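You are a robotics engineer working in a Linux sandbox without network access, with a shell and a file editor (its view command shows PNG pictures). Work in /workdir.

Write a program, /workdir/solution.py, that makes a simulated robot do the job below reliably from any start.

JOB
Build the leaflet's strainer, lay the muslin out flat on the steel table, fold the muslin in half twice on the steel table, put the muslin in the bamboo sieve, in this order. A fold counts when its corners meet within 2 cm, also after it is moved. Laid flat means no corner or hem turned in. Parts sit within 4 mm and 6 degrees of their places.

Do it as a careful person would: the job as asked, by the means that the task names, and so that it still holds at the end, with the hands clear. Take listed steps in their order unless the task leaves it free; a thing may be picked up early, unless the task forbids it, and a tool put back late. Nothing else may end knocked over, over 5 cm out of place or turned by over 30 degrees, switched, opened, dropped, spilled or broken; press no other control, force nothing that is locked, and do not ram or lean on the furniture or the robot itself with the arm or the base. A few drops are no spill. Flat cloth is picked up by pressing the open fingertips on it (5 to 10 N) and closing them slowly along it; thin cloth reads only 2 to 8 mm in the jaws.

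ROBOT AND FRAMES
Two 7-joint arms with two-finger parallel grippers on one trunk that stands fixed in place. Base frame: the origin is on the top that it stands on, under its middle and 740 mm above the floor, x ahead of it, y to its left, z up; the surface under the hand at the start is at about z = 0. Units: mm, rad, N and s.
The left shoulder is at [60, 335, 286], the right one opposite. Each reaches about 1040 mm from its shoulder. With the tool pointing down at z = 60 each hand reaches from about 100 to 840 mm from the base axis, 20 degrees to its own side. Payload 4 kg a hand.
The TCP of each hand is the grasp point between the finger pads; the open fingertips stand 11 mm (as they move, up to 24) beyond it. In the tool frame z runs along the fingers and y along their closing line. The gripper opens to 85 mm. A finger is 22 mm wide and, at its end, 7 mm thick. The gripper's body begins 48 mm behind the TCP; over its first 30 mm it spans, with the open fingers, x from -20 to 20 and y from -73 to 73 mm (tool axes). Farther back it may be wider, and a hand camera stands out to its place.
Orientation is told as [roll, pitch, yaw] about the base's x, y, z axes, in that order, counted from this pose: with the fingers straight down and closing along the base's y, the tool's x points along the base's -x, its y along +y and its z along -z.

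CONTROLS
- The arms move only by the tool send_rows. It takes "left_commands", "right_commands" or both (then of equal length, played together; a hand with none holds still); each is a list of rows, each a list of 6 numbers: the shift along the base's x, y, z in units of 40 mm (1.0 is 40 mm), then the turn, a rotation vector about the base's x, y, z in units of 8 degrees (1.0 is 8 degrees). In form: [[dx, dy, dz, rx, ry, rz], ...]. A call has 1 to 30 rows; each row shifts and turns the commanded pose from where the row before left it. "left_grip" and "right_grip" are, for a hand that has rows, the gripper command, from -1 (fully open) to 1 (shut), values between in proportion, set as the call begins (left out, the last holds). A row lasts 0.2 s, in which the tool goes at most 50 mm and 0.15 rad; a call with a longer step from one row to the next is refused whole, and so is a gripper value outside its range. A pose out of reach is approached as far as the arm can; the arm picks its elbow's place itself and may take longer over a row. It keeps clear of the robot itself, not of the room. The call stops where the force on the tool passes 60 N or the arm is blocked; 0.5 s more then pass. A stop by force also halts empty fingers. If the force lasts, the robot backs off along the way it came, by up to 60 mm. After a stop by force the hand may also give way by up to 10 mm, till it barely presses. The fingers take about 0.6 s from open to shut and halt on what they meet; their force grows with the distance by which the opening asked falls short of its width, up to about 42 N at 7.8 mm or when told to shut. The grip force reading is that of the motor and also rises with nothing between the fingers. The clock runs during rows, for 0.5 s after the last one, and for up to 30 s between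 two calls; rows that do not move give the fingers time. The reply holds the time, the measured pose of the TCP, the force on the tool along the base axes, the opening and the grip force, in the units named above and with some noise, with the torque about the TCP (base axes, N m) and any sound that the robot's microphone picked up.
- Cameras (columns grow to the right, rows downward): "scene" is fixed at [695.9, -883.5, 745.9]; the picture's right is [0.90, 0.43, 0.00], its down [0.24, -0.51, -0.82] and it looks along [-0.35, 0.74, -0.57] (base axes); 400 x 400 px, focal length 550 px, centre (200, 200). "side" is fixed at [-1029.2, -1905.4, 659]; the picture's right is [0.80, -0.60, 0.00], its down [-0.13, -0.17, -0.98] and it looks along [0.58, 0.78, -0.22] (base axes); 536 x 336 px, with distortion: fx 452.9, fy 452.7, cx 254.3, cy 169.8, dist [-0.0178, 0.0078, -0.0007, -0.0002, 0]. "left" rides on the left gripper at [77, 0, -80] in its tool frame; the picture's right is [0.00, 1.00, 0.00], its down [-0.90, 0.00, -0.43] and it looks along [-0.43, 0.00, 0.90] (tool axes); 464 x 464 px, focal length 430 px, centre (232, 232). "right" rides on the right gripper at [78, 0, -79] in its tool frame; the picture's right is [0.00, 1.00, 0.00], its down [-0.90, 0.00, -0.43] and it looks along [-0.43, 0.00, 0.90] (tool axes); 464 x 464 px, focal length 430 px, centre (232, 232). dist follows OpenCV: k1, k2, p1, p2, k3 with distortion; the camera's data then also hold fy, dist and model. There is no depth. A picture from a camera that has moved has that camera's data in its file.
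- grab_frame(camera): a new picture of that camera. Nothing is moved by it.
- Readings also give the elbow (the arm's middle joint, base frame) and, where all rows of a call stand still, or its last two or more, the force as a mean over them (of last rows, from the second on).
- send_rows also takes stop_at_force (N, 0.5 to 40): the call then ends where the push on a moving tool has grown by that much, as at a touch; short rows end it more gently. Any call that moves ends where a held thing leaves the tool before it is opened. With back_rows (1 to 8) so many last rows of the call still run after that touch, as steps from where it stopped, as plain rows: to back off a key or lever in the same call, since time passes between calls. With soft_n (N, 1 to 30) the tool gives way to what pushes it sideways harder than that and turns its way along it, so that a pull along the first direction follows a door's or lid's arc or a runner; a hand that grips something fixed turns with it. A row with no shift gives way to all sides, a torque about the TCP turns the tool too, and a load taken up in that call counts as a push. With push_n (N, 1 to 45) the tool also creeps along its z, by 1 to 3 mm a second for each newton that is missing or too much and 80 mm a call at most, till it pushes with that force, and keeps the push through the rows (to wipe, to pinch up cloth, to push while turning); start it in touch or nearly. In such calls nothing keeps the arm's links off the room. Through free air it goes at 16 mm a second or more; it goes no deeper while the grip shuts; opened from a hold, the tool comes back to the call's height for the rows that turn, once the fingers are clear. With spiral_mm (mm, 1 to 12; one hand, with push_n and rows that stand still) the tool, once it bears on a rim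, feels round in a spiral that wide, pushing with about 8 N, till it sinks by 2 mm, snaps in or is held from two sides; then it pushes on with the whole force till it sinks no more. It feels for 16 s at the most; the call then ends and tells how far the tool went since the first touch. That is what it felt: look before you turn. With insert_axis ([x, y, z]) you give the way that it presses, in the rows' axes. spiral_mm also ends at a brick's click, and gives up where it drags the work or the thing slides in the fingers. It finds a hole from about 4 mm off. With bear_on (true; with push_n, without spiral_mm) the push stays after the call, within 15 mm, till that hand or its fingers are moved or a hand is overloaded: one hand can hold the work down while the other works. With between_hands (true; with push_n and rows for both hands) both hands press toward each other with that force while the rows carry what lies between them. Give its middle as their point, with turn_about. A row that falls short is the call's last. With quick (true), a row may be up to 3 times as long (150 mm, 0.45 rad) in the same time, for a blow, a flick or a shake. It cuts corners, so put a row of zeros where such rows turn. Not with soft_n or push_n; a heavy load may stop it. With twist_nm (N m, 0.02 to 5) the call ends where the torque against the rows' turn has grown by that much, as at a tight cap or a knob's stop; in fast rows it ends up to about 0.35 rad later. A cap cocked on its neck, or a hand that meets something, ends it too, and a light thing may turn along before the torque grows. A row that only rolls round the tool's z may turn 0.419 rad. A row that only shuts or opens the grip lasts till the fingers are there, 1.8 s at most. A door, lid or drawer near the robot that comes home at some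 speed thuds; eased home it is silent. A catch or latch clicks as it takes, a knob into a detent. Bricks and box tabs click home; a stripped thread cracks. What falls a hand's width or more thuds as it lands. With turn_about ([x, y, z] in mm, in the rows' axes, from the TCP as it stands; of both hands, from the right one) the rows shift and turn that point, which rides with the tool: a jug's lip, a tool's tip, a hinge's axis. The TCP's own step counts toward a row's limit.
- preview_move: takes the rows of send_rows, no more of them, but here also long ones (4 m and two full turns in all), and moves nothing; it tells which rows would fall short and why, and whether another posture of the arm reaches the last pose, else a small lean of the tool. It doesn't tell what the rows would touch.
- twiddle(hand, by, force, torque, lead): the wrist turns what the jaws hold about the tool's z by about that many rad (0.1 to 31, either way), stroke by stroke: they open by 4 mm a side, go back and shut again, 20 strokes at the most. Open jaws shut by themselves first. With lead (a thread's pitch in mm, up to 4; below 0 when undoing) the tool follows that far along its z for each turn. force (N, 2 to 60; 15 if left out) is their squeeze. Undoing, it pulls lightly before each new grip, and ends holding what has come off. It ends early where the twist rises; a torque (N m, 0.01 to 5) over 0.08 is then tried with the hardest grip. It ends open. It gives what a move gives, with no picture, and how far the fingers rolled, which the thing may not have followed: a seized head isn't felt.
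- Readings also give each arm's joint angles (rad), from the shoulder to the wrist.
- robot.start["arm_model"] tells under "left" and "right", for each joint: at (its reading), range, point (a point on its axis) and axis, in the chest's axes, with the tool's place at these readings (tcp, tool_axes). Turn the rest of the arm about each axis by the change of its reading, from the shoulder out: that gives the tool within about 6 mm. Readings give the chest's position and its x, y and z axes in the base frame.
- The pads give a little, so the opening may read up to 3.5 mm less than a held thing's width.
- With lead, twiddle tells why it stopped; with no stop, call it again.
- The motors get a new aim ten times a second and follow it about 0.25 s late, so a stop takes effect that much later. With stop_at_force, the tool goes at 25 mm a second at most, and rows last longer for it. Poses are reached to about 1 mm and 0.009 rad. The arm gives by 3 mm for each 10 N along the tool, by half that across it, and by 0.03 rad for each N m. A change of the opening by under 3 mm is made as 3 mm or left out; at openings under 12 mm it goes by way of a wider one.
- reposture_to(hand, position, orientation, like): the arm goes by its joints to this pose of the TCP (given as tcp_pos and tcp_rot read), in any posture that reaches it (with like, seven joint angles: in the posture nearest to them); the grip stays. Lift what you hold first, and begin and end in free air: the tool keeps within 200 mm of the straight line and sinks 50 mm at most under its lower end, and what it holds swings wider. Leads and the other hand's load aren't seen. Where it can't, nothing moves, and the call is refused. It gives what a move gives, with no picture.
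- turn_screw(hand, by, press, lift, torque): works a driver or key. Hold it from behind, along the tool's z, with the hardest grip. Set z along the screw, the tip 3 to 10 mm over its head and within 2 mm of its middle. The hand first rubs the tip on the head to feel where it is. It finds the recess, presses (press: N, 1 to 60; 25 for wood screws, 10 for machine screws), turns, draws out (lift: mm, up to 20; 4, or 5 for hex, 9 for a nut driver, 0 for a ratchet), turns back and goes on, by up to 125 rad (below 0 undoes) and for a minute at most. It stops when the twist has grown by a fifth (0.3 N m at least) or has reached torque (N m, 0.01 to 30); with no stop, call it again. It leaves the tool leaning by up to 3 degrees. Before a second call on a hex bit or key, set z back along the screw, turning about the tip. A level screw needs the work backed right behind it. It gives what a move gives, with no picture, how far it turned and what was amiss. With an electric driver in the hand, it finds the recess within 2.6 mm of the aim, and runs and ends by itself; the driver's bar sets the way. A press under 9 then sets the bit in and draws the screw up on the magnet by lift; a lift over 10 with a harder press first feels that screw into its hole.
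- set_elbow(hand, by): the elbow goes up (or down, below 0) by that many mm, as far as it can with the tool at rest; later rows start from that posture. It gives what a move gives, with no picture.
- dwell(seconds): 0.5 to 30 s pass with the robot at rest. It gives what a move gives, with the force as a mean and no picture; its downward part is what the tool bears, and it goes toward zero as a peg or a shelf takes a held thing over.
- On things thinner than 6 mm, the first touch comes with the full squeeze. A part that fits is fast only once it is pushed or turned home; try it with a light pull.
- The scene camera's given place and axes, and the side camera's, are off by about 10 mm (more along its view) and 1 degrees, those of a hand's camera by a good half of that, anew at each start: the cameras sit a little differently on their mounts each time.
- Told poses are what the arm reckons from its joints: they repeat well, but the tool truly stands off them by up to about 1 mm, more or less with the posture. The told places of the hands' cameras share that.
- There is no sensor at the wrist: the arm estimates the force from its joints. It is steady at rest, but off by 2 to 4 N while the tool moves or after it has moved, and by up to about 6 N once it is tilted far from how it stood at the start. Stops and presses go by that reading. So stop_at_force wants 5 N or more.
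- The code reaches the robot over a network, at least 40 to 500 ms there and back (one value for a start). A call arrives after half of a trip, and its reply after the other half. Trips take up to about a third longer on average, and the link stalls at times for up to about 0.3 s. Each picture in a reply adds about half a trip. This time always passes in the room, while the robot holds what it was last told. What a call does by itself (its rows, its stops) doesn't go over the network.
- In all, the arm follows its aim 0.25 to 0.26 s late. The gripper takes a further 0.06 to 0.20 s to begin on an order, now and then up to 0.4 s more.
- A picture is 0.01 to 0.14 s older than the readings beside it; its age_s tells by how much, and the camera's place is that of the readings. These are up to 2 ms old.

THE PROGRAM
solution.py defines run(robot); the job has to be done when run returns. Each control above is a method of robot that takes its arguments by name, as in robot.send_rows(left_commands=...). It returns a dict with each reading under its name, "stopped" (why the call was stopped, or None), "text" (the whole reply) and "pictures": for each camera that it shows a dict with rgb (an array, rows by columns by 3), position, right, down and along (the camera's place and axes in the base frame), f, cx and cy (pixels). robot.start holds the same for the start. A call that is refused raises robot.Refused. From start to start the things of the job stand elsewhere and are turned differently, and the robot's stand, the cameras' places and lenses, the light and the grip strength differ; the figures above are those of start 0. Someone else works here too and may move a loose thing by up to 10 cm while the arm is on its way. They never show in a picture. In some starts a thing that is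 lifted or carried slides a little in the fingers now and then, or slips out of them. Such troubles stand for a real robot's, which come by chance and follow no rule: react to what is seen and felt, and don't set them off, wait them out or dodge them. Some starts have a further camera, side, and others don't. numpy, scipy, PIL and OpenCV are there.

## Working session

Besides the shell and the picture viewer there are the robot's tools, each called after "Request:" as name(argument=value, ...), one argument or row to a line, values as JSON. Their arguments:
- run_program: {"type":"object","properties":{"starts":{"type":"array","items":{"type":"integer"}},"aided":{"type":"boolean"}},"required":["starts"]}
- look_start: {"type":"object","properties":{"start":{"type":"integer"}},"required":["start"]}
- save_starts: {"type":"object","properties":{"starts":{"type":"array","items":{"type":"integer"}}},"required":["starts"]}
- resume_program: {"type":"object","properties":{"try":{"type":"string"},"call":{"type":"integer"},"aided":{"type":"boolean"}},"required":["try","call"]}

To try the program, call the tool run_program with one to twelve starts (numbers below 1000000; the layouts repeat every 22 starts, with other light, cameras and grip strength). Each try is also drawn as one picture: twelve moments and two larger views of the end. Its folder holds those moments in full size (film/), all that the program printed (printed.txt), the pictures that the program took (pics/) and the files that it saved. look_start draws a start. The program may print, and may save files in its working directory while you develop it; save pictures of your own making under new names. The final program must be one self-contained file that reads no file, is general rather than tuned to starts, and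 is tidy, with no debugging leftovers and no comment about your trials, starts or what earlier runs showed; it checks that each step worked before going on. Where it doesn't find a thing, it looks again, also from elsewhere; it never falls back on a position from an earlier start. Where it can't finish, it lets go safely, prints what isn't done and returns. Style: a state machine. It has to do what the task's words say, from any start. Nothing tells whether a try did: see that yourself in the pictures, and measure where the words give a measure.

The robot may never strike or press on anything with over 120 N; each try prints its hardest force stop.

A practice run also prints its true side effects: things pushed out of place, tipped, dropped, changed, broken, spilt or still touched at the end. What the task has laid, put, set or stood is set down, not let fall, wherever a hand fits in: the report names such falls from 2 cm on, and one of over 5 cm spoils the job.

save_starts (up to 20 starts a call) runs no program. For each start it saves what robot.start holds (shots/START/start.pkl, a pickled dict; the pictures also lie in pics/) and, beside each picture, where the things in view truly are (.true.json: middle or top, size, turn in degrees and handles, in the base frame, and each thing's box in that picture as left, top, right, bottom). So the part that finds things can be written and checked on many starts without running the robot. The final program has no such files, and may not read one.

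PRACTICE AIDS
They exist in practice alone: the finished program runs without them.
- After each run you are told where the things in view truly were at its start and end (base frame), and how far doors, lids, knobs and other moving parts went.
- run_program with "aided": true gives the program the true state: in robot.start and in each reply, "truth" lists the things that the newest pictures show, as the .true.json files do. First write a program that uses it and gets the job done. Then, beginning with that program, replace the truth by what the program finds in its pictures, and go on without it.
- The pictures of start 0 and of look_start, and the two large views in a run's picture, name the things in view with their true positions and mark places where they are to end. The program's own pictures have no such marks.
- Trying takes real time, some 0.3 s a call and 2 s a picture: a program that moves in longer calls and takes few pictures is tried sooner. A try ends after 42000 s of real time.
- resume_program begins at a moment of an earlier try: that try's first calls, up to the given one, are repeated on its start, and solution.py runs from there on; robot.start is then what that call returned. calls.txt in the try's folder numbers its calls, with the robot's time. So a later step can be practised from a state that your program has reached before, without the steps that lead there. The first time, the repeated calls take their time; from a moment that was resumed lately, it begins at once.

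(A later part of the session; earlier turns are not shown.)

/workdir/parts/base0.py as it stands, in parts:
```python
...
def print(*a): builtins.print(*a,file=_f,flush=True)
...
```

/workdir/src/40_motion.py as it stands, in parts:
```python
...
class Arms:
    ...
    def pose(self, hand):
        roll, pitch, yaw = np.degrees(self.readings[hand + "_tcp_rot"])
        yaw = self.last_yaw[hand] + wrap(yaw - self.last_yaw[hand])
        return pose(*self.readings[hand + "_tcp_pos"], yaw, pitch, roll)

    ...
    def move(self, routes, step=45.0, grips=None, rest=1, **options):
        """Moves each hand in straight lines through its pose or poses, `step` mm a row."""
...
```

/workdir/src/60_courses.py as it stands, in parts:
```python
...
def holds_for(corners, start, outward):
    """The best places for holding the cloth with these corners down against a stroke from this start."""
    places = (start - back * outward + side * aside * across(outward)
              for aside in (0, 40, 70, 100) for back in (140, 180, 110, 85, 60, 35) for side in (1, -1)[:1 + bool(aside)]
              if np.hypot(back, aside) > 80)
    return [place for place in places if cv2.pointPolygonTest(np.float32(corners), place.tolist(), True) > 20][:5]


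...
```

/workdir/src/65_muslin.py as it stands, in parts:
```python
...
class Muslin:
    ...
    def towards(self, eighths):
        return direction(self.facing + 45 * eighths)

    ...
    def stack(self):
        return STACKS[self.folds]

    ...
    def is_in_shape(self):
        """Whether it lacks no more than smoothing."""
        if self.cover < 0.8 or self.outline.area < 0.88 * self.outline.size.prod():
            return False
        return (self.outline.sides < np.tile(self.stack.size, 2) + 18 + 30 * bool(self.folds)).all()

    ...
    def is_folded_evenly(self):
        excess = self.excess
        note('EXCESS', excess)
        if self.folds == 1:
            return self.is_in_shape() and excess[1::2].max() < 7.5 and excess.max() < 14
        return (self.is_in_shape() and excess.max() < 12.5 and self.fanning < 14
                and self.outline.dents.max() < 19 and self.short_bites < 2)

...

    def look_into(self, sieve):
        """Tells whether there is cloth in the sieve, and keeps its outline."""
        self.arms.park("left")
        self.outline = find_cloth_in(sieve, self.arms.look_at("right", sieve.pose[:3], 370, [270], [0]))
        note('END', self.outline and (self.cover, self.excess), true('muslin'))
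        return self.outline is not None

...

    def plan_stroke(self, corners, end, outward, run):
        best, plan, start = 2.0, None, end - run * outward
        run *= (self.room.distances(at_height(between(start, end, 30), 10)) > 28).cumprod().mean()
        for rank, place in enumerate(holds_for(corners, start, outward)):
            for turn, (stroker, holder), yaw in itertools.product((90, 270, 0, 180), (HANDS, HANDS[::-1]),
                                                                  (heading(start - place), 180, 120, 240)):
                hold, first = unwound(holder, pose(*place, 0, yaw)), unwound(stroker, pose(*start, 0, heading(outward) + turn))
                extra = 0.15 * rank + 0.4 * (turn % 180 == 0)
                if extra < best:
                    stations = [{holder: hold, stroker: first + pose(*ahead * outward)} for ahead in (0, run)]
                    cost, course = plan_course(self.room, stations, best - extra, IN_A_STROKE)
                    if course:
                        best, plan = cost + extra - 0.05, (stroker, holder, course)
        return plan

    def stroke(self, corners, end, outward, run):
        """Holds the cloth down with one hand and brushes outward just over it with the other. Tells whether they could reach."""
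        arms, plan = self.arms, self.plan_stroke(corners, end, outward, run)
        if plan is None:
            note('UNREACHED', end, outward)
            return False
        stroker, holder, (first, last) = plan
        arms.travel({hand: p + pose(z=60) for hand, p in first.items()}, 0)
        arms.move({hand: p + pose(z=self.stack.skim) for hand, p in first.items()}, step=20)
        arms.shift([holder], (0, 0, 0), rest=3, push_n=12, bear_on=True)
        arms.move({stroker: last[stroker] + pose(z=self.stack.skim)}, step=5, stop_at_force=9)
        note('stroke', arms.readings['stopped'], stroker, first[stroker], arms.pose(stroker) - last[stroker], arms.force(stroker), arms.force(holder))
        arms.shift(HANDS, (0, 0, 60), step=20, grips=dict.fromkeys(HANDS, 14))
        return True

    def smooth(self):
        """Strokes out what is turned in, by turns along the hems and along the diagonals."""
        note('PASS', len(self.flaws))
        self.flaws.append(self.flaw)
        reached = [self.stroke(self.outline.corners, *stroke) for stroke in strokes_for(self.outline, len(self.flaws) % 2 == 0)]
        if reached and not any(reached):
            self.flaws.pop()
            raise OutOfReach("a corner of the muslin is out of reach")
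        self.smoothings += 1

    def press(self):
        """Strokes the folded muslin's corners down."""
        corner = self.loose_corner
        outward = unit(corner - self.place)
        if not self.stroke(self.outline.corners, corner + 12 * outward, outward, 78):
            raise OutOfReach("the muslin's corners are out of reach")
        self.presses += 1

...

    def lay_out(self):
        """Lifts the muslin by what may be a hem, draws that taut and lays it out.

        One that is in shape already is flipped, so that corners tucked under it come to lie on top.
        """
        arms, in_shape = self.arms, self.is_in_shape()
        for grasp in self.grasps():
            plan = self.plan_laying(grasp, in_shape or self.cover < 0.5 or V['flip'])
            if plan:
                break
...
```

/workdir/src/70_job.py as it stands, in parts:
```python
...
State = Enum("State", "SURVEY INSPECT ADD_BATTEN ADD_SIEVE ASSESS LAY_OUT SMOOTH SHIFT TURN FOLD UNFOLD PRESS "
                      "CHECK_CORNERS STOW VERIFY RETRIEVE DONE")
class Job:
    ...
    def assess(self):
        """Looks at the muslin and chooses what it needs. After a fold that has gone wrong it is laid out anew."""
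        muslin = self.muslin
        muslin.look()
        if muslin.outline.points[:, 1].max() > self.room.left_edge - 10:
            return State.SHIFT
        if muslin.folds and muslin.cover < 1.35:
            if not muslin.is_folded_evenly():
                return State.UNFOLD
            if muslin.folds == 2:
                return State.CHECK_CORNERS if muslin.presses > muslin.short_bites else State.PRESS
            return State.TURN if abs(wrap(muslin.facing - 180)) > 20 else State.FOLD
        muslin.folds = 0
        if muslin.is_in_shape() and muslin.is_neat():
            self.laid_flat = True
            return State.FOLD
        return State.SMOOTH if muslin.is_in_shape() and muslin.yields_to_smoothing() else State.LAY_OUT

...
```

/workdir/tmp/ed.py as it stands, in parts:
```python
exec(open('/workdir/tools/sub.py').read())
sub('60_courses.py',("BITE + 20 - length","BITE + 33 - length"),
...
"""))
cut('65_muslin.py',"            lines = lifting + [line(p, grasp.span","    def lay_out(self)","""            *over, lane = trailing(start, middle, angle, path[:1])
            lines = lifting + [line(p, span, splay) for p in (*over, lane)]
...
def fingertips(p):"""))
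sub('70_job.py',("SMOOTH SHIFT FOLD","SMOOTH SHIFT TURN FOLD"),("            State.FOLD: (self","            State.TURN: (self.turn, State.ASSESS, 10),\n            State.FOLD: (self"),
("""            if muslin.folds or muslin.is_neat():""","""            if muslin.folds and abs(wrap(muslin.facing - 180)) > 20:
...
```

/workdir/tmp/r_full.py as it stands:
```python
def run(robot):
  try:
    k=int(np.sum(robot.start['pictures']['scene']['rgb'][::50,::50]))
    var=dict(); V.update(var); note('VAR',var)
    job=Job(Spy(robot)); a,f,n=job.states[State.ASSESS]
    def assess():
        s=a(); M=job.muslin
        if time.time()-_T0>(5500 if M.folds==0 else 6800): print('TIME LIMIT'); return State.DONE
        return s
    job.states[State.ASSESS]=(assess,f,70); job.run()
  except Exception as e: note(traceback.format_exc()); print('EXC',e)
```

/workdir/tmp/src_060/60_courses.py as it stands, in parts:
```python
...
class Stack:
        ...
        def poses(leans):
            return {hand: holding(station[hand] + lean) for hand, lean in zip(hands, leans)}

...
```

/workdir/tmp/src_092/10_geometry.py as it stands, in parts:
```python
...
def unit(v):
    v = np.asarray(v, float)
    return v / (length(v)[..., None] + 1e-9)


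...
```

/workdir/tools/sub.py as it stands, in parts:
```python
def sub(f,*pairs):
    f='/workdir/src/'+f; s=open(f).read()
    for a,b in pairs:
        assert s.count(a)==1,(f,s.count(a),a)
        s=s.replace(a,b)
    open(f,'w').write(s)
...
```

```bash
cd /workdir && cat src/10_geometry.py src/40_motion.py
```

```text
"""Builds the strainer, spreads the muslin, folds it twice and lays it in the sieve.

Lengths are in mm and angles in degrees, in the base frame. A pose is an array
[x, y, z, yaw, pitch, roll]; for a thing, x, y, z is the middle of its underside.
"""
import copy
import itertools
import re
from collections import Counter
from contextlib import suppress
from dataclasses import dataclass, field
from enum import Enum
from functools import cached_property
from typing import Callable

import cv2
import numpy as np
from scipy.ndimage import gaussian_filter1d
from scipy.optimize import least_squares
from scipy.signal import find_peaks
from scipy.spatial.transform import Rotation

HANDS = ("left", "right")
OTHER = {"left": "right", "right": "left"}
SIDE = {"left": 1, "right": -1}
YAW, PITCH, ROLL = 3, 4, 5


class Setback(Exception):
    """A step did not work, but may be tried again."""


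# ---------------------------------------------------------------- geometry

def pose(x=0.0, y=0.0, z=0.0, yaw=0.0, pitch=0.0, roll=0.0):
    return np.array([x, y, z, yaw, pitch, roll], float)


def axes_of(p):
    """The rotation matrix of a pose."""
    (cy, cp, cr), (sy, sp, sr) = np.cos(np.radians(p[3:])), np.sin(np.radians(p[3:]))
    return np.array([[cy * cp, cy * sp * sr - sy * cr, cy * sp * cr + sy * sr],
                     [sy * cp, sy * sp * sr + cy * cr, sy * sp * cr - cy * sr],
                     [-sp, cp * sr, cp * cr]])


def to_base(p, points):
    return np.asarray(points, float) @ axes_of(p).T + p[:3]


def to_local(p, points):
    return (np.asarray(points, float) - p[:3]) @ axes_of(p)


def pose_from(place, axes, yaw_near):
    roll, pitch, yaw = Rotation.from_matrix(axes).as_euler("xyz", degrees=True)
    return pose(*place, yaw_near + wrap(yaw - yaw_near), pitch, roll)


def placed(frame, local):
    """A pose that is given in this frame, in the base frame."""
    return pose_from(to_base(frame, local[:3]), axes_of(frame) @ axes_of(local), frame[3] + local[3])


def seen_from(frame, p):
    """A pose that is given in the base frame, in this frame."""
    return pose_from(to_local(frame, p[:3]), axes_of(frame).T @ axes_of(p), p[3] - frame[3])


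def wrap(angle, period=360.0):
    return (angle + period / 2) % period - period / 2


def length(v):
    return np.linalg.norm(v, axis=-1)


def unit(v):
    v = np.asarray(v, float)
    return v / (length(v)[..., None] + 1e-9)


def heading(v):
    return np.degrees(np.arctan2(v[1], v[0]))


def direction(angle):
    return np.array([np.cos(np.radians(angle)), np.sin(np.radians(angle))])


def across(v):
    """A vector of the plane, turned a quarter to the left."""
    return np.stack([-v[..., 1], v[..., 0]], axis=-1)


def at_height(points, z):
    points = np.asarray(points, float)[..., :2]
    return np.concatenate([points, np.broadcast_to(z, points.shape[:-1])[..., None]], axis=-1)


def box_corners(box):
    return np.array(list(itertools.product(*box)), float)


def between(a, b, count):
    """So many evenly spaced poses after a, up to b."""
    return a + np.multiply.outer(np.arange(1, count + 1) / count, b - a)


# ---------------------------------------------------------------- room and reach

SHOULDER = {hand: np.array([60.0, 335.0 * SIDE[hand], 286.0]) for hand in HANDS}
UPPER_ARM, FOREARM, HAND_LENGTH = 421, 314, 310
WIDE_OPEN, PINCH_OPENING = 85, 36
FINGERTIPS = 24   # how far the shut fingertips stand beyond the grasp point
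PARKED = {"left": pose(400, 420, 320, 150), "right": pose(400, -440, 320, 210)}
ASIDE = pose(300, -640, 420, 150)   # the right hand's place while the left one is over the pan


def holding(tip):
    """The hand's pose in which its fingertips have this pose, with their lowest edge at its height."""
    edge = np.abs(axes_of(tip)[2, :2]) @ [11, 8]
    return pose(*to_base(tip, [0, 0, FINGERTIPS]) + [0, 0, edge], *tip[3:])


def tip_of(p):
    """The other way round."""
    return 2 * p - holding(p)


def fingertips(p):
    return to_base(p, [0, 0, -FINGERTIPS])[:2]


def hand_balls(p, opening):
    """Balls (x, y, z, radius) that fill a hand, its camera and its wrist."""
    finger = opening / 2
    balls = [(-78, 0, 100, 20), (45, 0, 105, 24), (0, 0, 125, 40), (0, 0, 175, 38), (0, 0, 225, 38),
             (0, 0, 275, 48), (0, 0, 310, 55)]
    for side in (-1, 1):
        balls += [(-55, 28 * side, 155, 26), (0, 48 * side, 72, 22), (0, (finger + 18) * side, 32, 17),
                  (0, (finger + 2) * side, -6, 10)]
    balls = np.array(balls, float)
    return np.column_stack([to_base(p, balls[:, :3]), balls[:, 3]])


def gap(balls, others):
    return (length(balls[:, None, :3] - others[:, :3]) - balls[:, None, 3] - others[:, 3]).min()


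def wrist_of(hand, p):
    """Where the wrist is, from the shoulder."""
    return to_base(p, [0, 0, HAND_LENGTH]) - SHOULDER[hand]


def unwound(hand, p):
    """The pose with its yaw counted within the one turn that the wrist can make."""
    bearing = heading(wrist_of(hand, p))
    return pose(*p[:3], bearing + (p[3] - bearing) % 360, *p[4:])


def forearm_to(wrist):
    """The forearm's direction, with the elbow up."""
    reach = length(wrist)
    bend = np.clip((FOREARM ** 2 + reach ** 2 - UPPER_ARM ** 2) / (2 * FOREARM * reach), -1, 1)
    slope = np.arcsin(wrist[2] / reach) - np.arccos(bend)
    return np.append(unit(wrist[:2]) * np.cos(slope), np.sin(slope))


def arm_balls(hand, p, opening):
    """Balls that fill an arm and its hand, with room for the elbow to drift."""
    wrist = wrist_of(hand, p)
    elbow = wrist - FOREARM * forearm_to(wrist)
    points = np.vstack([between(wrist, elbow, 4), between(elbow, 0.5 * elbow, 2)])
    return np.vstack([hand_balls(p, opening), np.column_stack([points + SHOULDER[hand], (60, 66, 72, 76, 62, 55)])])


def strain(hand, p):
    """0 where the arm takes this pose with ease, 1 or more at its limits."""
    wrist = wrist_of(hand, p)
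    reach, out = length(wrist), length(wrist[:2])
    kink = np.degrees(np.arccos(np.clip(-forearm_to(wrist) @ axes_of(p)[:, 2], -1, 1)))
    twist = abs(p[3] - heading(wrist) - 180)
    return max(0.0, (300 - reach) / 45, (reach - 680) / 42, (270 - out) / 110, (kink - 95) / 20,
               (twist - 140) / 30, (abs(heading(wrist)) - 80) / 30)


class Room:
    """What the hands have to keep clear of."""

    POSTS = ((0, 0, 62, 120), (0, 0, 35, 800), (60, 330, 50, 340), (60, -330, 50, 340))  # x, y, radius, height

    def __init__(self):
        self.wall, self.right_edge, self.left_edge = np.inf, -np.inf, np.inf
        self.things = []

    def without(self, *shapes):
        room = copy.copy(self)
        room.things = [thing for thing in self.things if thing.shape not in shapes]
        return room

    def distances(self, points, ignore=()):
        """From each point to the nearest obstacle other than the table top."""
        nearest = self.wall - points[:, 0]
        for x, y, radius, height in self.POSTS:
            nearest = np.minimum(nearest, np.maximum(length(points[:, :2] - [x, y]) - radius, points[:, 2] - height))
        for thing in self.things:
            if thing not in ignore:
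                local = to_local(thing.pose, points)
                for low, high in np.transpose(thing.shape.boxes, (0, 2, 1)):
                    beyond = np.maximum(low - local, local - high)
                    nearest = np.minimum(nearest, length(np.maximum(beyond, 0)) + np.minimum(beyond.max(axis=1), 0))
        return nearest

    def solids(self):
        """The corners of everything that may block a view."""
        ring = direction(np.arange(0, 360, 30)).T
        posts = [np.vstack([at_height([x, y] + radius * ring, z) for z in (0, min(height, 340))])
                 for x, y, radius, height in self.POSTS]
        return posts + [thing.solids(4)[0] if thing.shape is LEAFLET else np.vstack(thing.solids(4)) for thing in self.things]

    def clearance(self, balls, ignore=()):
        return (self.distances(balls[:, :3], ignore) - balls[:, 3]).min()


def awkwardness(room, poses, ignore=()):
    """Near 0 where the hands take these poses with ease and in the clear, over 1 at the limit."""
    cost, bodies = 0.0, []
    for hand, p in poses.items():
        balls = arm_balls(hand, p, PINCH_OPENING)
        radii = balls[:, 3]
        off_table = np.where(radii > 10, np.maximum(balls[:, 2], balls[:, 1] - room.left_edge), np.inf)
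        free = np.minimum(room.distances(balls[:, :3], ignore), off_table) - radii
        cost += strain(hand, p) ** 4 + 7 * max(0, 1 - (free / np.clip(1.3 * radii - 5, 12, 32)).min()) ** 2
        bodies.append(balls)
    if len(poses) > 1:
        crossed = (poses["right"] - poses["left"])[1]
        cost += (max(0, 35 - gap(*bodies)) / 18) ** 2 + (max(0, crossed) / 200) ** 2
    return cost


def find_way(start, goal, clear, moving):
    """Waypoints for a pair of hands: straight, else over the top, else where branches from both ends meet."""
    if clear(start, goal):
        return [goal]
    trees = [[start]], [[goal]]
    for rise in (0, 70, 150):
        up, over = start.copy(), goal.copy()
        up[:, 2] = over[:, 2] = np.maximum(start, goal)[:, 2] + rise * moving[:, 0]
        if clear(start, up) and clear(goal, over):
            if clear(up, over):
                return [up, over, goal]
            trees[0].append([start, up])
            trees[1].append([goal, over])
    chance = np.random.default_rng(0)
    for k in range(2500):
        near, far = trees[k % 2], trees[1 - k % 2]
        branch = near[int(len(near) * chance.random() ** 2)]
        stride = chance.normal(size=(2, 6)) * pose(70, 70, 60, 25) * chance.random()
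        node = branch[-1] + chance.random((2, 6)) ** 3 * (far[0][0] - branch[-1]) + moving * stride
        if clear(branch[-1], node):
            near.append(branch + [node])
            other = min(far, key=lambda other: length(other[-1] - node).sum() * (1 + chance.random()))
            if clear(node, other[-1]):
                way, kept = (near[-1] + other[::-1])[::1 - 2 * (k % 2)], [0]
                while kept[-1] < len(way) - 1:
                    reached = (j for j in range(len(way) - 1, kept[-1] + 1, -1) if clear(way[kept[-1]], way[j]))
                    kept.append(next(reached, kept[-1] + 1))
                return [way[j] for j in kept[1:]]
    return None


def eye_pose(target, distance, yaw, tilt=0.0):
    """The hand's pose in which its camera looks at the target, so far tilted from straight down."""
    p = pose(yaw=yaw, pitch=25.5 - tilt)
    p[:3] = to_base(pose(*target, yaw, -tilt), [0, 0, distance]) - axes_of(p) @ [-77, 0, 80]
    return p


# ---------------------------------------------------------------- the arms

class Slipped(Setback):
    """What a hand held has left it."""


class Arms:
    def __init__(self, robot, room):
        self.robot, self.room = robot, room
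        self.readings = robot.start
        self.mounts = {hand: pose() for hand in HANDS}
        self.casts = {}
        self.last_yaw = {hand: 180.0 for hand in HANDS}

    def pose(self, hand):
        roll, pitch, yaw = np.degrees(self.readings[hand + "_tcp_rot"])
        yaw = self.last_yaw[hand] + wrap(yaw - self.last_yaw[hand])
        return pose(*self.readings[hand + "_tcp_pos"], yaw, pitch, roll)

    def opening(self, hand):
        return self.readings[hand + "_gripper_width"]

    def force(self, hand):
        return np.array(self.readings[hand + "_contact_force"], float)

    def balls(self, hand):
        return hand_balls(self.pose(hand), self.opening(hand))

    def play(self, paths, grips=None, despite_slips=False, **options):
        """Takes the hands through their poses, one a row. Tells whether a touch ended it early."""
        options.update({hand + "_grip": 1 - 2 * opening / WIDE_OPEN for hand, opening in (grips or {}).items()})
        done, aims = 0, {hand: self.pose(hand) for hand in paths}
        while done < max(map(len, paths.values())):
            commands = {}
            for hand, path in paths.items():
                poses = np.vstack([aims[hand], path[done:done + 30]])
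                turns = Rotation.from_matrix([axes_of(b) @ axes_of(a).T for a, b in zip(poses, poses[1:])])
                rows = np.hstack([np.diff(poses[:, :3], axis=0) / 40, turns.as_rotvec(degrees=True) / 8])
                commands[hand + "_commands"], aims[hand] = rows.tolist(), poses[-1]
            self.readings = self.robot.send_rows(**commands, **options)
            stopped = self.readings["stopped"]
            row = re.search(r"stopped in row (\d+)", self.readings["text"])
            done += int(row[1]) if row else 30
            self.last_yaw.update({hand: path[:done][-1][YAW] for hand, path in paths.items()})
            if stopped and "left the tool" in stopped:
                if not despite_slips:
                    raise Slipped(stopped)
                aims = {hand: self.pose(hand) for hand in paths}
                paths = {hand: [*between(aims[hand], path[:done][-1], 3), *path[done:]] for hand, path in paths.items()}
                done = 0
            elif stopped:
                if "near the other arm" in stopped or not options.keys() & {"stop_at_force", "spiral_mm"}:
                    raise Setback(stopped)
                return True
        return False

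    def move(self, routes, step=45.0, grips=None, rest=1, **options):
        """Moves each hand in straight lines through its pose or poses, `step` mm a row."""
        routes = {hand: np.vstack([self.pose(hand), route]) for hand, route in routes.items()}
        paths = {hand: [] for hand in routes}
        for k in range(1, max(map(len, routes.values()))):
            legs = {hand: route[[min(k - 1, len(route) - 1), min(k, len(route) - 1)]] for hand, route in routes.items()}
            count = max(max(length((b - a)[:3]) / step, length((b - a)[3:]) / max(7.5, step / 6)) for a, b in legs.values())
            for hand, (a, b) in legs.items():
                paths[hand].extend(between(a, b, int(count) + 1))
        return self.play({hand: path + path[-1:] * rest for hand, path in paths.items()}, grips, **options)

    def shift(self, hands, by, **options):
        return self.move({hand: self.pose(hand) + pose(*by) for hand in hands}, **options)

    def grip(self, hands, opening, **options):
        self.shift(hands, (0, 0, 0), grips={hand: opening for hand in hands}, **{"rest": 0, **options})

    def route(self, goals, opening=None, load=None, ignore=()):
        """For each of these hands, the poses by which it gets to its goal in the clear, with the balls of its load."""
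        start = np.array([self.pose(hand) for hand in HANDS])
        goal = np.array([goals.get(hand, p) for hand, p in zip(HANDS, start)])

        def trouble(pair):
            bodies, values = [], []
            for hand, p in zip(HANDS, pair):
                balls = arm_balls(hand, p, opening if hand in goals and opening else self.opening(hand))
                if hand in goals and load is not None:
                    balls = np.vstack([balls, np.column_stack([to_base(p, load[:, :3]), load[:, 3]])])
                if hand in goals:
                    values += [15 - self.room.clearance(balls, ignore), 70 - (balls[:, 2] - balls[:, 3]).min(),
                               30 * (strain(hand, p) - 0.9)]
                bodies.append(balls)
            return np.array(values + [20 - gap(*bodies)])

        ends = [(end, np.maximum(trouble(end), 0) + 2) for end in (start, goal)]

        def limits(pair):
            """Only near its ends may the way be as tight as they are."""
            return np.max([tight if length((pair - end)[:, :3]).max() < 90 else np.minimum(tight, 10) for end, tight in ends], axis=0)

        def clear(a, b):
            pairs = between(a, b, int(length(b - a).max() / 20) + 1)
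            return all((trouble(pair) < limits(pair)).all() for pair in itertools.chain(pairs[::-5], pairs))

        way = find_way(start, goal, clear, np.array([[hand in goals] for hand in HANDS]))
        if way is None:
            raise Setback("there is no clear way for the hands")
        return {hand: [pair[HANDS.index(hand)] for pair in way] for hand in goals}

    def travel(self, goals, opening=None):
        """Takes empty hands through free air, and straightens an arm whose elbow has drifted on the way."""
        grips = None if opening is None else {hand: opening for hand in goals}
        self.move(self.route(goals, opening), grips=grips, rest=2)
        for hand, goal in goals.items():
            awry = abs(self.readings[hand + "_joint angles"][2]) > 0.9 or length(self.pose(hand) - goal) > 8
            balls = self.balls(hand)
            if awry and goal[2] > 200 and min(self.room.clearance(balls), gap(balls, self.balls(OTHER[hand]))) > 90:
                with suppress(self.robot.Refused):
                    self.reposture(hand, goal)
        self.check_arrival(goals)

    def check_arrival(self, goals, within=8):
        for hand, goal in goals.items():
            if length(self.pose(hand) - goal) > within:
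                raise Setback(f"the {hand} hand fell short of its place")

    def reposture(self, hand, p):
        """Goes to a pose in free air, with the elbow up and the wrist unwound."""
        bearing = heading(wrist_of(hand, p))
        like = [-SIDE[hand] * np.radians(bearing), 0.2, 0, 1.6, 0, 1.3, -SIDE[hand] * np.radians(p[3] - bearing - 180)]
        self.readings = self.robot.reposture_to(hand=hand, position=p[:3].tolist(), like=[float(v) for v in like],
                                                orientation=np.radians(wrap(p[:2:-1])).tolist())
        self.last_yaw[hand] = p[3]

    def park(self, *hands):
        away = {hand: PARKED[hand] for hand in hands if length(self.pose(hand) - PARKED[hand]) > 8}
        if away:
            self.travel(away)

    def drag(self, hand, path, opening):
        """Presses the fingertips on what lies under them in the first of these poses, and slides it through the others."""
        self.park(OTHER[hand])
        self.travel({hand: path[0] + pose(z=90)}, opening)
        self.move({hand: path[0] + pose(z=30)}, rest=0)
        self.move({hand: path[0] + pose(z=4)}, step=10, stop_at_force=9)
        self.shift([hand], (0, 0, 0), rest=6, push_n=7)
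        self.move({hand: self.pose(hand) + np.subtract(path[1:], path[0])}, step=10, push_n=7, despite_slips=True)
        self.shift([hand], (0, 0, 90), step=25, despite_slips=True)

    def settle(self):
        """Sets down whatever the hands hold, well within the table's edge, and takes them out of the way."""
        holders = [hand for hand in HANDS if 0.4 < self.opening(hand) < 22]
        if holders:
            inward = min(0, self.room.left_edge - 180 - max(self.pose(hand)[1] for hand in holders))
            self.shift(holders, (0, inward, 0), step=25, despite_slips=True)
            self.shift(holders, (0, 0, 28 - min(self.pose(hand)[2] for hand in holders)), step=10,
                       stop_at_force=9, despite_slips=True)
            self.grip(holders, PINCH_OPENING, rest=1)
        low = [hand for hand in HANDS if self.pose(hand)[2] < 200]
        if low:
            self.shift(low, (0, 0, 70), step=25)
        self.park(*HANDS)

    def viewpoint(self, hand, target, distance, yaws=range(0, 360, 30), tilts=(0, 12, 25)):
        """The easiest pose for looking at the target, from nearer if need be. The first of the tilts is preferred."""
        def cost(p):
            balls = hand_balls(p, WIDE_OPEN)
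            tight = max(0, 30 - self.room.clearance(balls), 50 - gap(balls, self.balls(OTHER[hand])))
            return (3 * strain(hand, p) ** 2 + tight / 10 + abs(p[3] - self.pose(hand)[3]) / 400
                    + abs(p[4] - poses[0][4]) / 60)

        for nearer in range(0, 121, 30):
            poses = [unwound(hand, eye_pose(target, distance - nearer, yaw, tilt)) for tilt in tilts for yaw in yaws]
            best = min(poses, key=cost)
            if strain(hand, best) < 0.85:
                break
        return best

    def look(self, hand):
        picture = self.robot.grab_frame(camera=hand)["pictures"][hand]
        view = View(picture, hand, self.mounts[hand], self.casts.get(hand))
        for box in finger_boxes(self.opening(hand)):
            view.hide(to_base(self.pose(hand), box_corners(box)))
        for *centre, radius in self.balls(OTHER[hand]):
            view.hide(centre + box_corners([(-radius, radius)] * 3) @ view.told_axes.T)
        return view

    def look_from(self, viewpoints):
        self.travel(viewpoints, WIDE_OPEN)
        return [self.look(hand) for hand in viewpoints]

    def look_at(self, hand, *where, **how):
        return self.look_from({hand: self.viewpoint(hand, *where, **how)})[0]
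```

```bash
cd /workdir && cp -r src tmp/src_096 && cat > tmp/e.py <<'EOF'
exec(open('/workdir/tools/sub.py').read())
sub('65_muslin.py',
('''    def plan_stroke(self, corners, end, outward, run):
        best, plan, start = 2.0, None, end - run * outward
''','''    def plan_stroke(self, end, outward, run, holds):
        best, plan, start = 2.0, None, end - run * outward
'''),
('enumerate(holds_for(corners, start, outward)):','enumerate(holds or holds_for(self.outline.corners, start, outward)):'),
('''    def stroke(self, corners, end, outward, run):
''','''    def stroke(self, end, outward, run, holds=(), sink=0.0):
'''),
('self.plan_stroke(corners, end, outward, run)','self.plan_stroke(end, outward, run, holds)'),
('''        arms.move({stroker: last[stroker] + pose(z=self.stack.skim)}, step=5, stop_at_force=9)
''','''        arms.move({stroker: [poses[stroker] + pose(z=self.stack.skim - sink) for poses in (first, last)]},
                  step=5, stop_at_force=9 + 4 * sink)
'''),
('self.stroke(self.outline.corners, *stroke)','self.stroke(*stroke)'),
('''        """Strokes the folded muslin's corners down."""
        corner = self.loose_corner
        outward = unit(corner - self.place)
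        if not self.stroke(self.outline.corners, corner + 12 * outward, outward, 78):
''','''        """Strokes the folded muslin from its last crease along its open hems, which lays the corners down on each other."""
        corner, crease = self.loose_corner, max(self.outline.extremes, key=self.towards(3 * self.loose).dot)
        way, inward = unit(corner - crease), unit(self.place - (corner + crease) / 2)
        holds = [crease + 22 * way + inset * inward for inset in (25, 50)]
        if not self.stroke(corner + 5 * way + 25 * inward, way, 67, holds, sink=3):
'''))
sub('70_job.py',
('''            if not muslin.is_folded_evenly():
                return State.UNFOLD
            if muslin.folds == 2:
                return State.CHECK_CORNERS if muslin.presses > muslin.short_bites else State.PRESS
''','''            if not muslin.is_folded_evenly():
                return self.mending()
            if muslin.folds == 2:
                return State.CHECK_CORNERS if muslin.presses > muslin.short_bites else State.PRESS
'''),
('''    def lay_out(self):
''','''    def mending(self):
        return State.PRESS if self.muslin.yields_to_pressing() else State.UNFOLD

    def lay_out(self):
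'''),
('''            return State.UNFOLD
        self.after_inspection = State.STOW''','''            return self.mending()
        self.after_inspection = State.STOW'''))
sub('65_muslin.py',
('''    def look_into(self, sieve):''','''    def yields_to_pressing(self):
        return self.folds == 2 and self.presses < 3 and self.short_bites < 2 and self.is_in_shape()

    def look_into(self, sieve):'''))
EOF
python3 tmp/e.py && tools/mk.sh tmp/r_full.py && python3 -c "print((3*3)%8,(3*5)%8)"; cat tools/fs.py; ls -d runs/* 2>/dev/null | tail -3; ls
```

```text
1 7
# fold summary of a run: fs.py RUN [snap letters]
import sys,glob,re,json,numpy as np
AB=dict(UNFOLD='UN',LAY_OUT='LAY',SMOOTH='sm',SHIFT='SH',FOLD='F',TURN='tu',STOW='ST')
def corners(b):
    m=re.search(r'\[\[[-\d, \[\]]*?\]\]',b); return np.array(json.loads(m[0])) if m else None
def gaps(C,folds):
    D=np.linalg.norm(C[:,None]-C,axis=2); P=np.linalg.norm((C[:,None]-C)[...,:2],axis=2)
    if folds==2: return f'<{P.max():.0f}/{D.max():.0f}>'
    pr=min((((0,1),(2,3)),((0,3),(1,2))),key=lambda pr:sum(D[p] for p in pr))
    return '<'+','.join(f'{P[p]:.0f}/{D[p]:.0f}' for p in pr)+'>'
for d in sorted(glob.glob(f'/workdir/runs/{sys.argv[1]}*')):
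    L=open(d+'/log.txt').read().split('\n'); s='== '+d[-11:]; folds=0; last=''
    for l in L:
        n=l[1:].split(' ')[0]; b=re.sub(r'\s+',' ',l.split('] ',1)[-1])
        if b.startswith('VAR'): s+=' '+re.sub("[{}':, ]",'',b[4:])
        elif b.startswith('BUILT'): s+=' r'+re.search(r' r(\d+)',l)[1]
        elif b.startswith('STATE') and b[6:] in AB:
            if b[6:] in ('FOLD','FOLD_AGAIN','STOW'): print(s); s='  '
            s+=f' {AB[b[6:]]}'+(f'@{n}' if b[6:] not in ('SMOOTH','TURN') else ''); folds*=b[6:]!='LAY_OUT'
        elif b.startswith('STATE') and b[6:] not in ('SURVEY','INSPECT','ADD_BATTEN','ADD_SIEVE','ASSESS','VERIFY','CHECK_CORNERS'): s+=f' {b[6:]}@{n}'
        elif b.startswith('FOLD'): folds=int(b[5])+1; s+=f'#{folds}'
        elif b.startswith('WIPE'): s+=b[5]
        elif b.startswith('GRASP'): s+=('T' if b[6]=='4' else 'H')+('f' if 'True' in b else '')+('q' if 'quick' in b else '')
        elif b.startswith('pinched') and folds: s+=' g'+b[9:b.index(']')].replace(' ','')
        elif b.startswith('RISE'): s+=' rise%.0f,%.0f'%(float(b.split()[1]),float(b.split()[-1]) if b.split()[-1][0] not in 'TF' else 0)
        elif b.startswith('PROPPED'): folds=1; s+=' P'
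        elif b.startswith('EXCESS') and folds==2: x=np.array(b[8:-1].split(),float); s+=f' x{x.max():.0f},{(x+np.roll(x,1)).max():.0f}'
        elif b.startswith('EXCESS') and folds==1 and ' tu' not in s: s+=' x'+str(np.round(np.array(b[8:-1].split(),float)).astype(int).tolist()).replace(' ','')
        elif b.startswith('UNFOLD'): folds=0
        elif b.startswith('UNREA'): s+='X'
        elif b.startswith('stroke'): s+='.'
        elif b.startswith('snap') and len(sys.argv)>2 and b[5] in sys.argv[2] and folds==2 and corners(b) is not None: s+=f'\n      {n}{b[5]} '+str(corners(b).tolist()).replace(' ','')
        elif b.startswith('LOOK'):
            C=corners(b); s+=f' {b.split()[2][1:]}'+(gaps(C,folds) if folds and C is not None else '')
        elif b.startswith('END'): s+=' END'+(gaps(corners(b),2) if corners(b) is not None else '')
        elif b.startswith('SETBACK'):
            s+=' !'+(b[-22:] if b!=last else ''); last=b
        elif 'Error' in b: s+=' '+b
    print(s+' r'+re.search(r' r(\d+)',L[-2])[1])
runs/096_start210
runs/096_start211
runs/096_start212
log.txt
parts
pics
runs
shots
solution.py
src
start0
tmp
tools
```

```bash
cd /workdir && diff -r tmp/src_096 src; tail -12 solution.py; ls -d runs/* | tail -3
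```

```text
diff -r tmp/src_096/65_muslin.py src/65_muslin.py
132a133,135
>     def yields_to_pressing(self):
>         return self.folds == 2 and self.presses < 3 and self.short_bites < 2 and self.is_in_shape()
> 
244c247
<     def plan_stroke(self, corners, end, outward, run):
---
>     def plan_stroke(self, end, outward, run, holds):
247c250
<         for rank, place in enumerate(holds_for(corners, start, outward)):
---
>         for rank, place in enumerate(holds or holds_for(self.outline.corners, start, outward)):
259c262
<     def stroke(self, corners, end, outward, run):
---
>     def stroke(self, end, outward, run, holds=(), sink=0.0):
261c264
<         arms, plan = self.arms, self.plan_stroke(corners, end, outward, run)
---
>         arms, plan = self.arms, self.plan_stroke(end, outward, run, holds)
269c272,273
<         arms.move({stroker: last[stroker] + pose(z=self.stack.skim)}, step=5, stop_at_force=9)
---
>         arms.move({stroker: [poses[stroker] + pose(z=self.stack.skim - sink) for poses in (first, last)]},
>                   step=5, stop_at_force=9 + 4 * sink)
278c282
<         reached = [self.stroke(self.outline.corners, *stroke) for stroke in strokes_for(self.outline, len(self.flaws) % 2 == 0)]
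---
>         reached = [self.stroke(*stroke) for stroke in strokes_for(self.outline, len(self.flaws) % 2 == 0)]
285,288c289,293
<         """Strokes the folded muslin's corners down."""
<         corner = self.loose_corner
<         outward = unit(corner - self.place)
<         if not self.stroke(self.outline.corners, corner + 12 * outward, outward, 78):
---
>         """Strokes the folded muslin from its last crease along its open hems, which lays the corners down on each other."""
>         corner, crease = self.loose_corner, max(self.outline.extremes, key=self.towards(3 * self.loose).dot)
>         way, inward = unit(corner - crease), unit(self.place - (corner + crease) / 2)
>         holds = [crease + 22 * way + inset * inward for inset in (25, 50)]
>         if not self.stroke(corner + 5 * way + 25 * inward, way, 67, holds, sink=3):
diff -r tmp/src_096/70_job.py src/70_job.py
103c103
<                 return State.UNFOLD
---
>                 return self.mending()
112a113,115
>     def mending(self):
>         return State.PRESS if self.muslin.yields_to_pressing() else State.UNFOLD
> 
143c146
<             return State.UNFOLD
---
>             return self.mending()
V=dict(flip=0,edge=0.5,press=0)
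def run(robot):
  try:
    k=int(np.sum(robot.start['pictures']['scene']['rgb'][::50,::50]))
    var=dict(); V.update(var); note('VAR',var)
    job=Job(Spy(robot)); a,f,n=job.states[State.ASSESS]
    def assess():
        s=a(); M=job.muslin
        if time.time()-_T0>(5500 if M.folds==0 else 6800): print('TIME LIMIT'); return State.DONE
        return s
    job.states[State.ASSESS]=(assess,f,70); job.run()
  except Exception as e: note(traceback.format_exc()); print('EXC',e)
runs/096_start210
runs/096_start211
runs/096_start212
```

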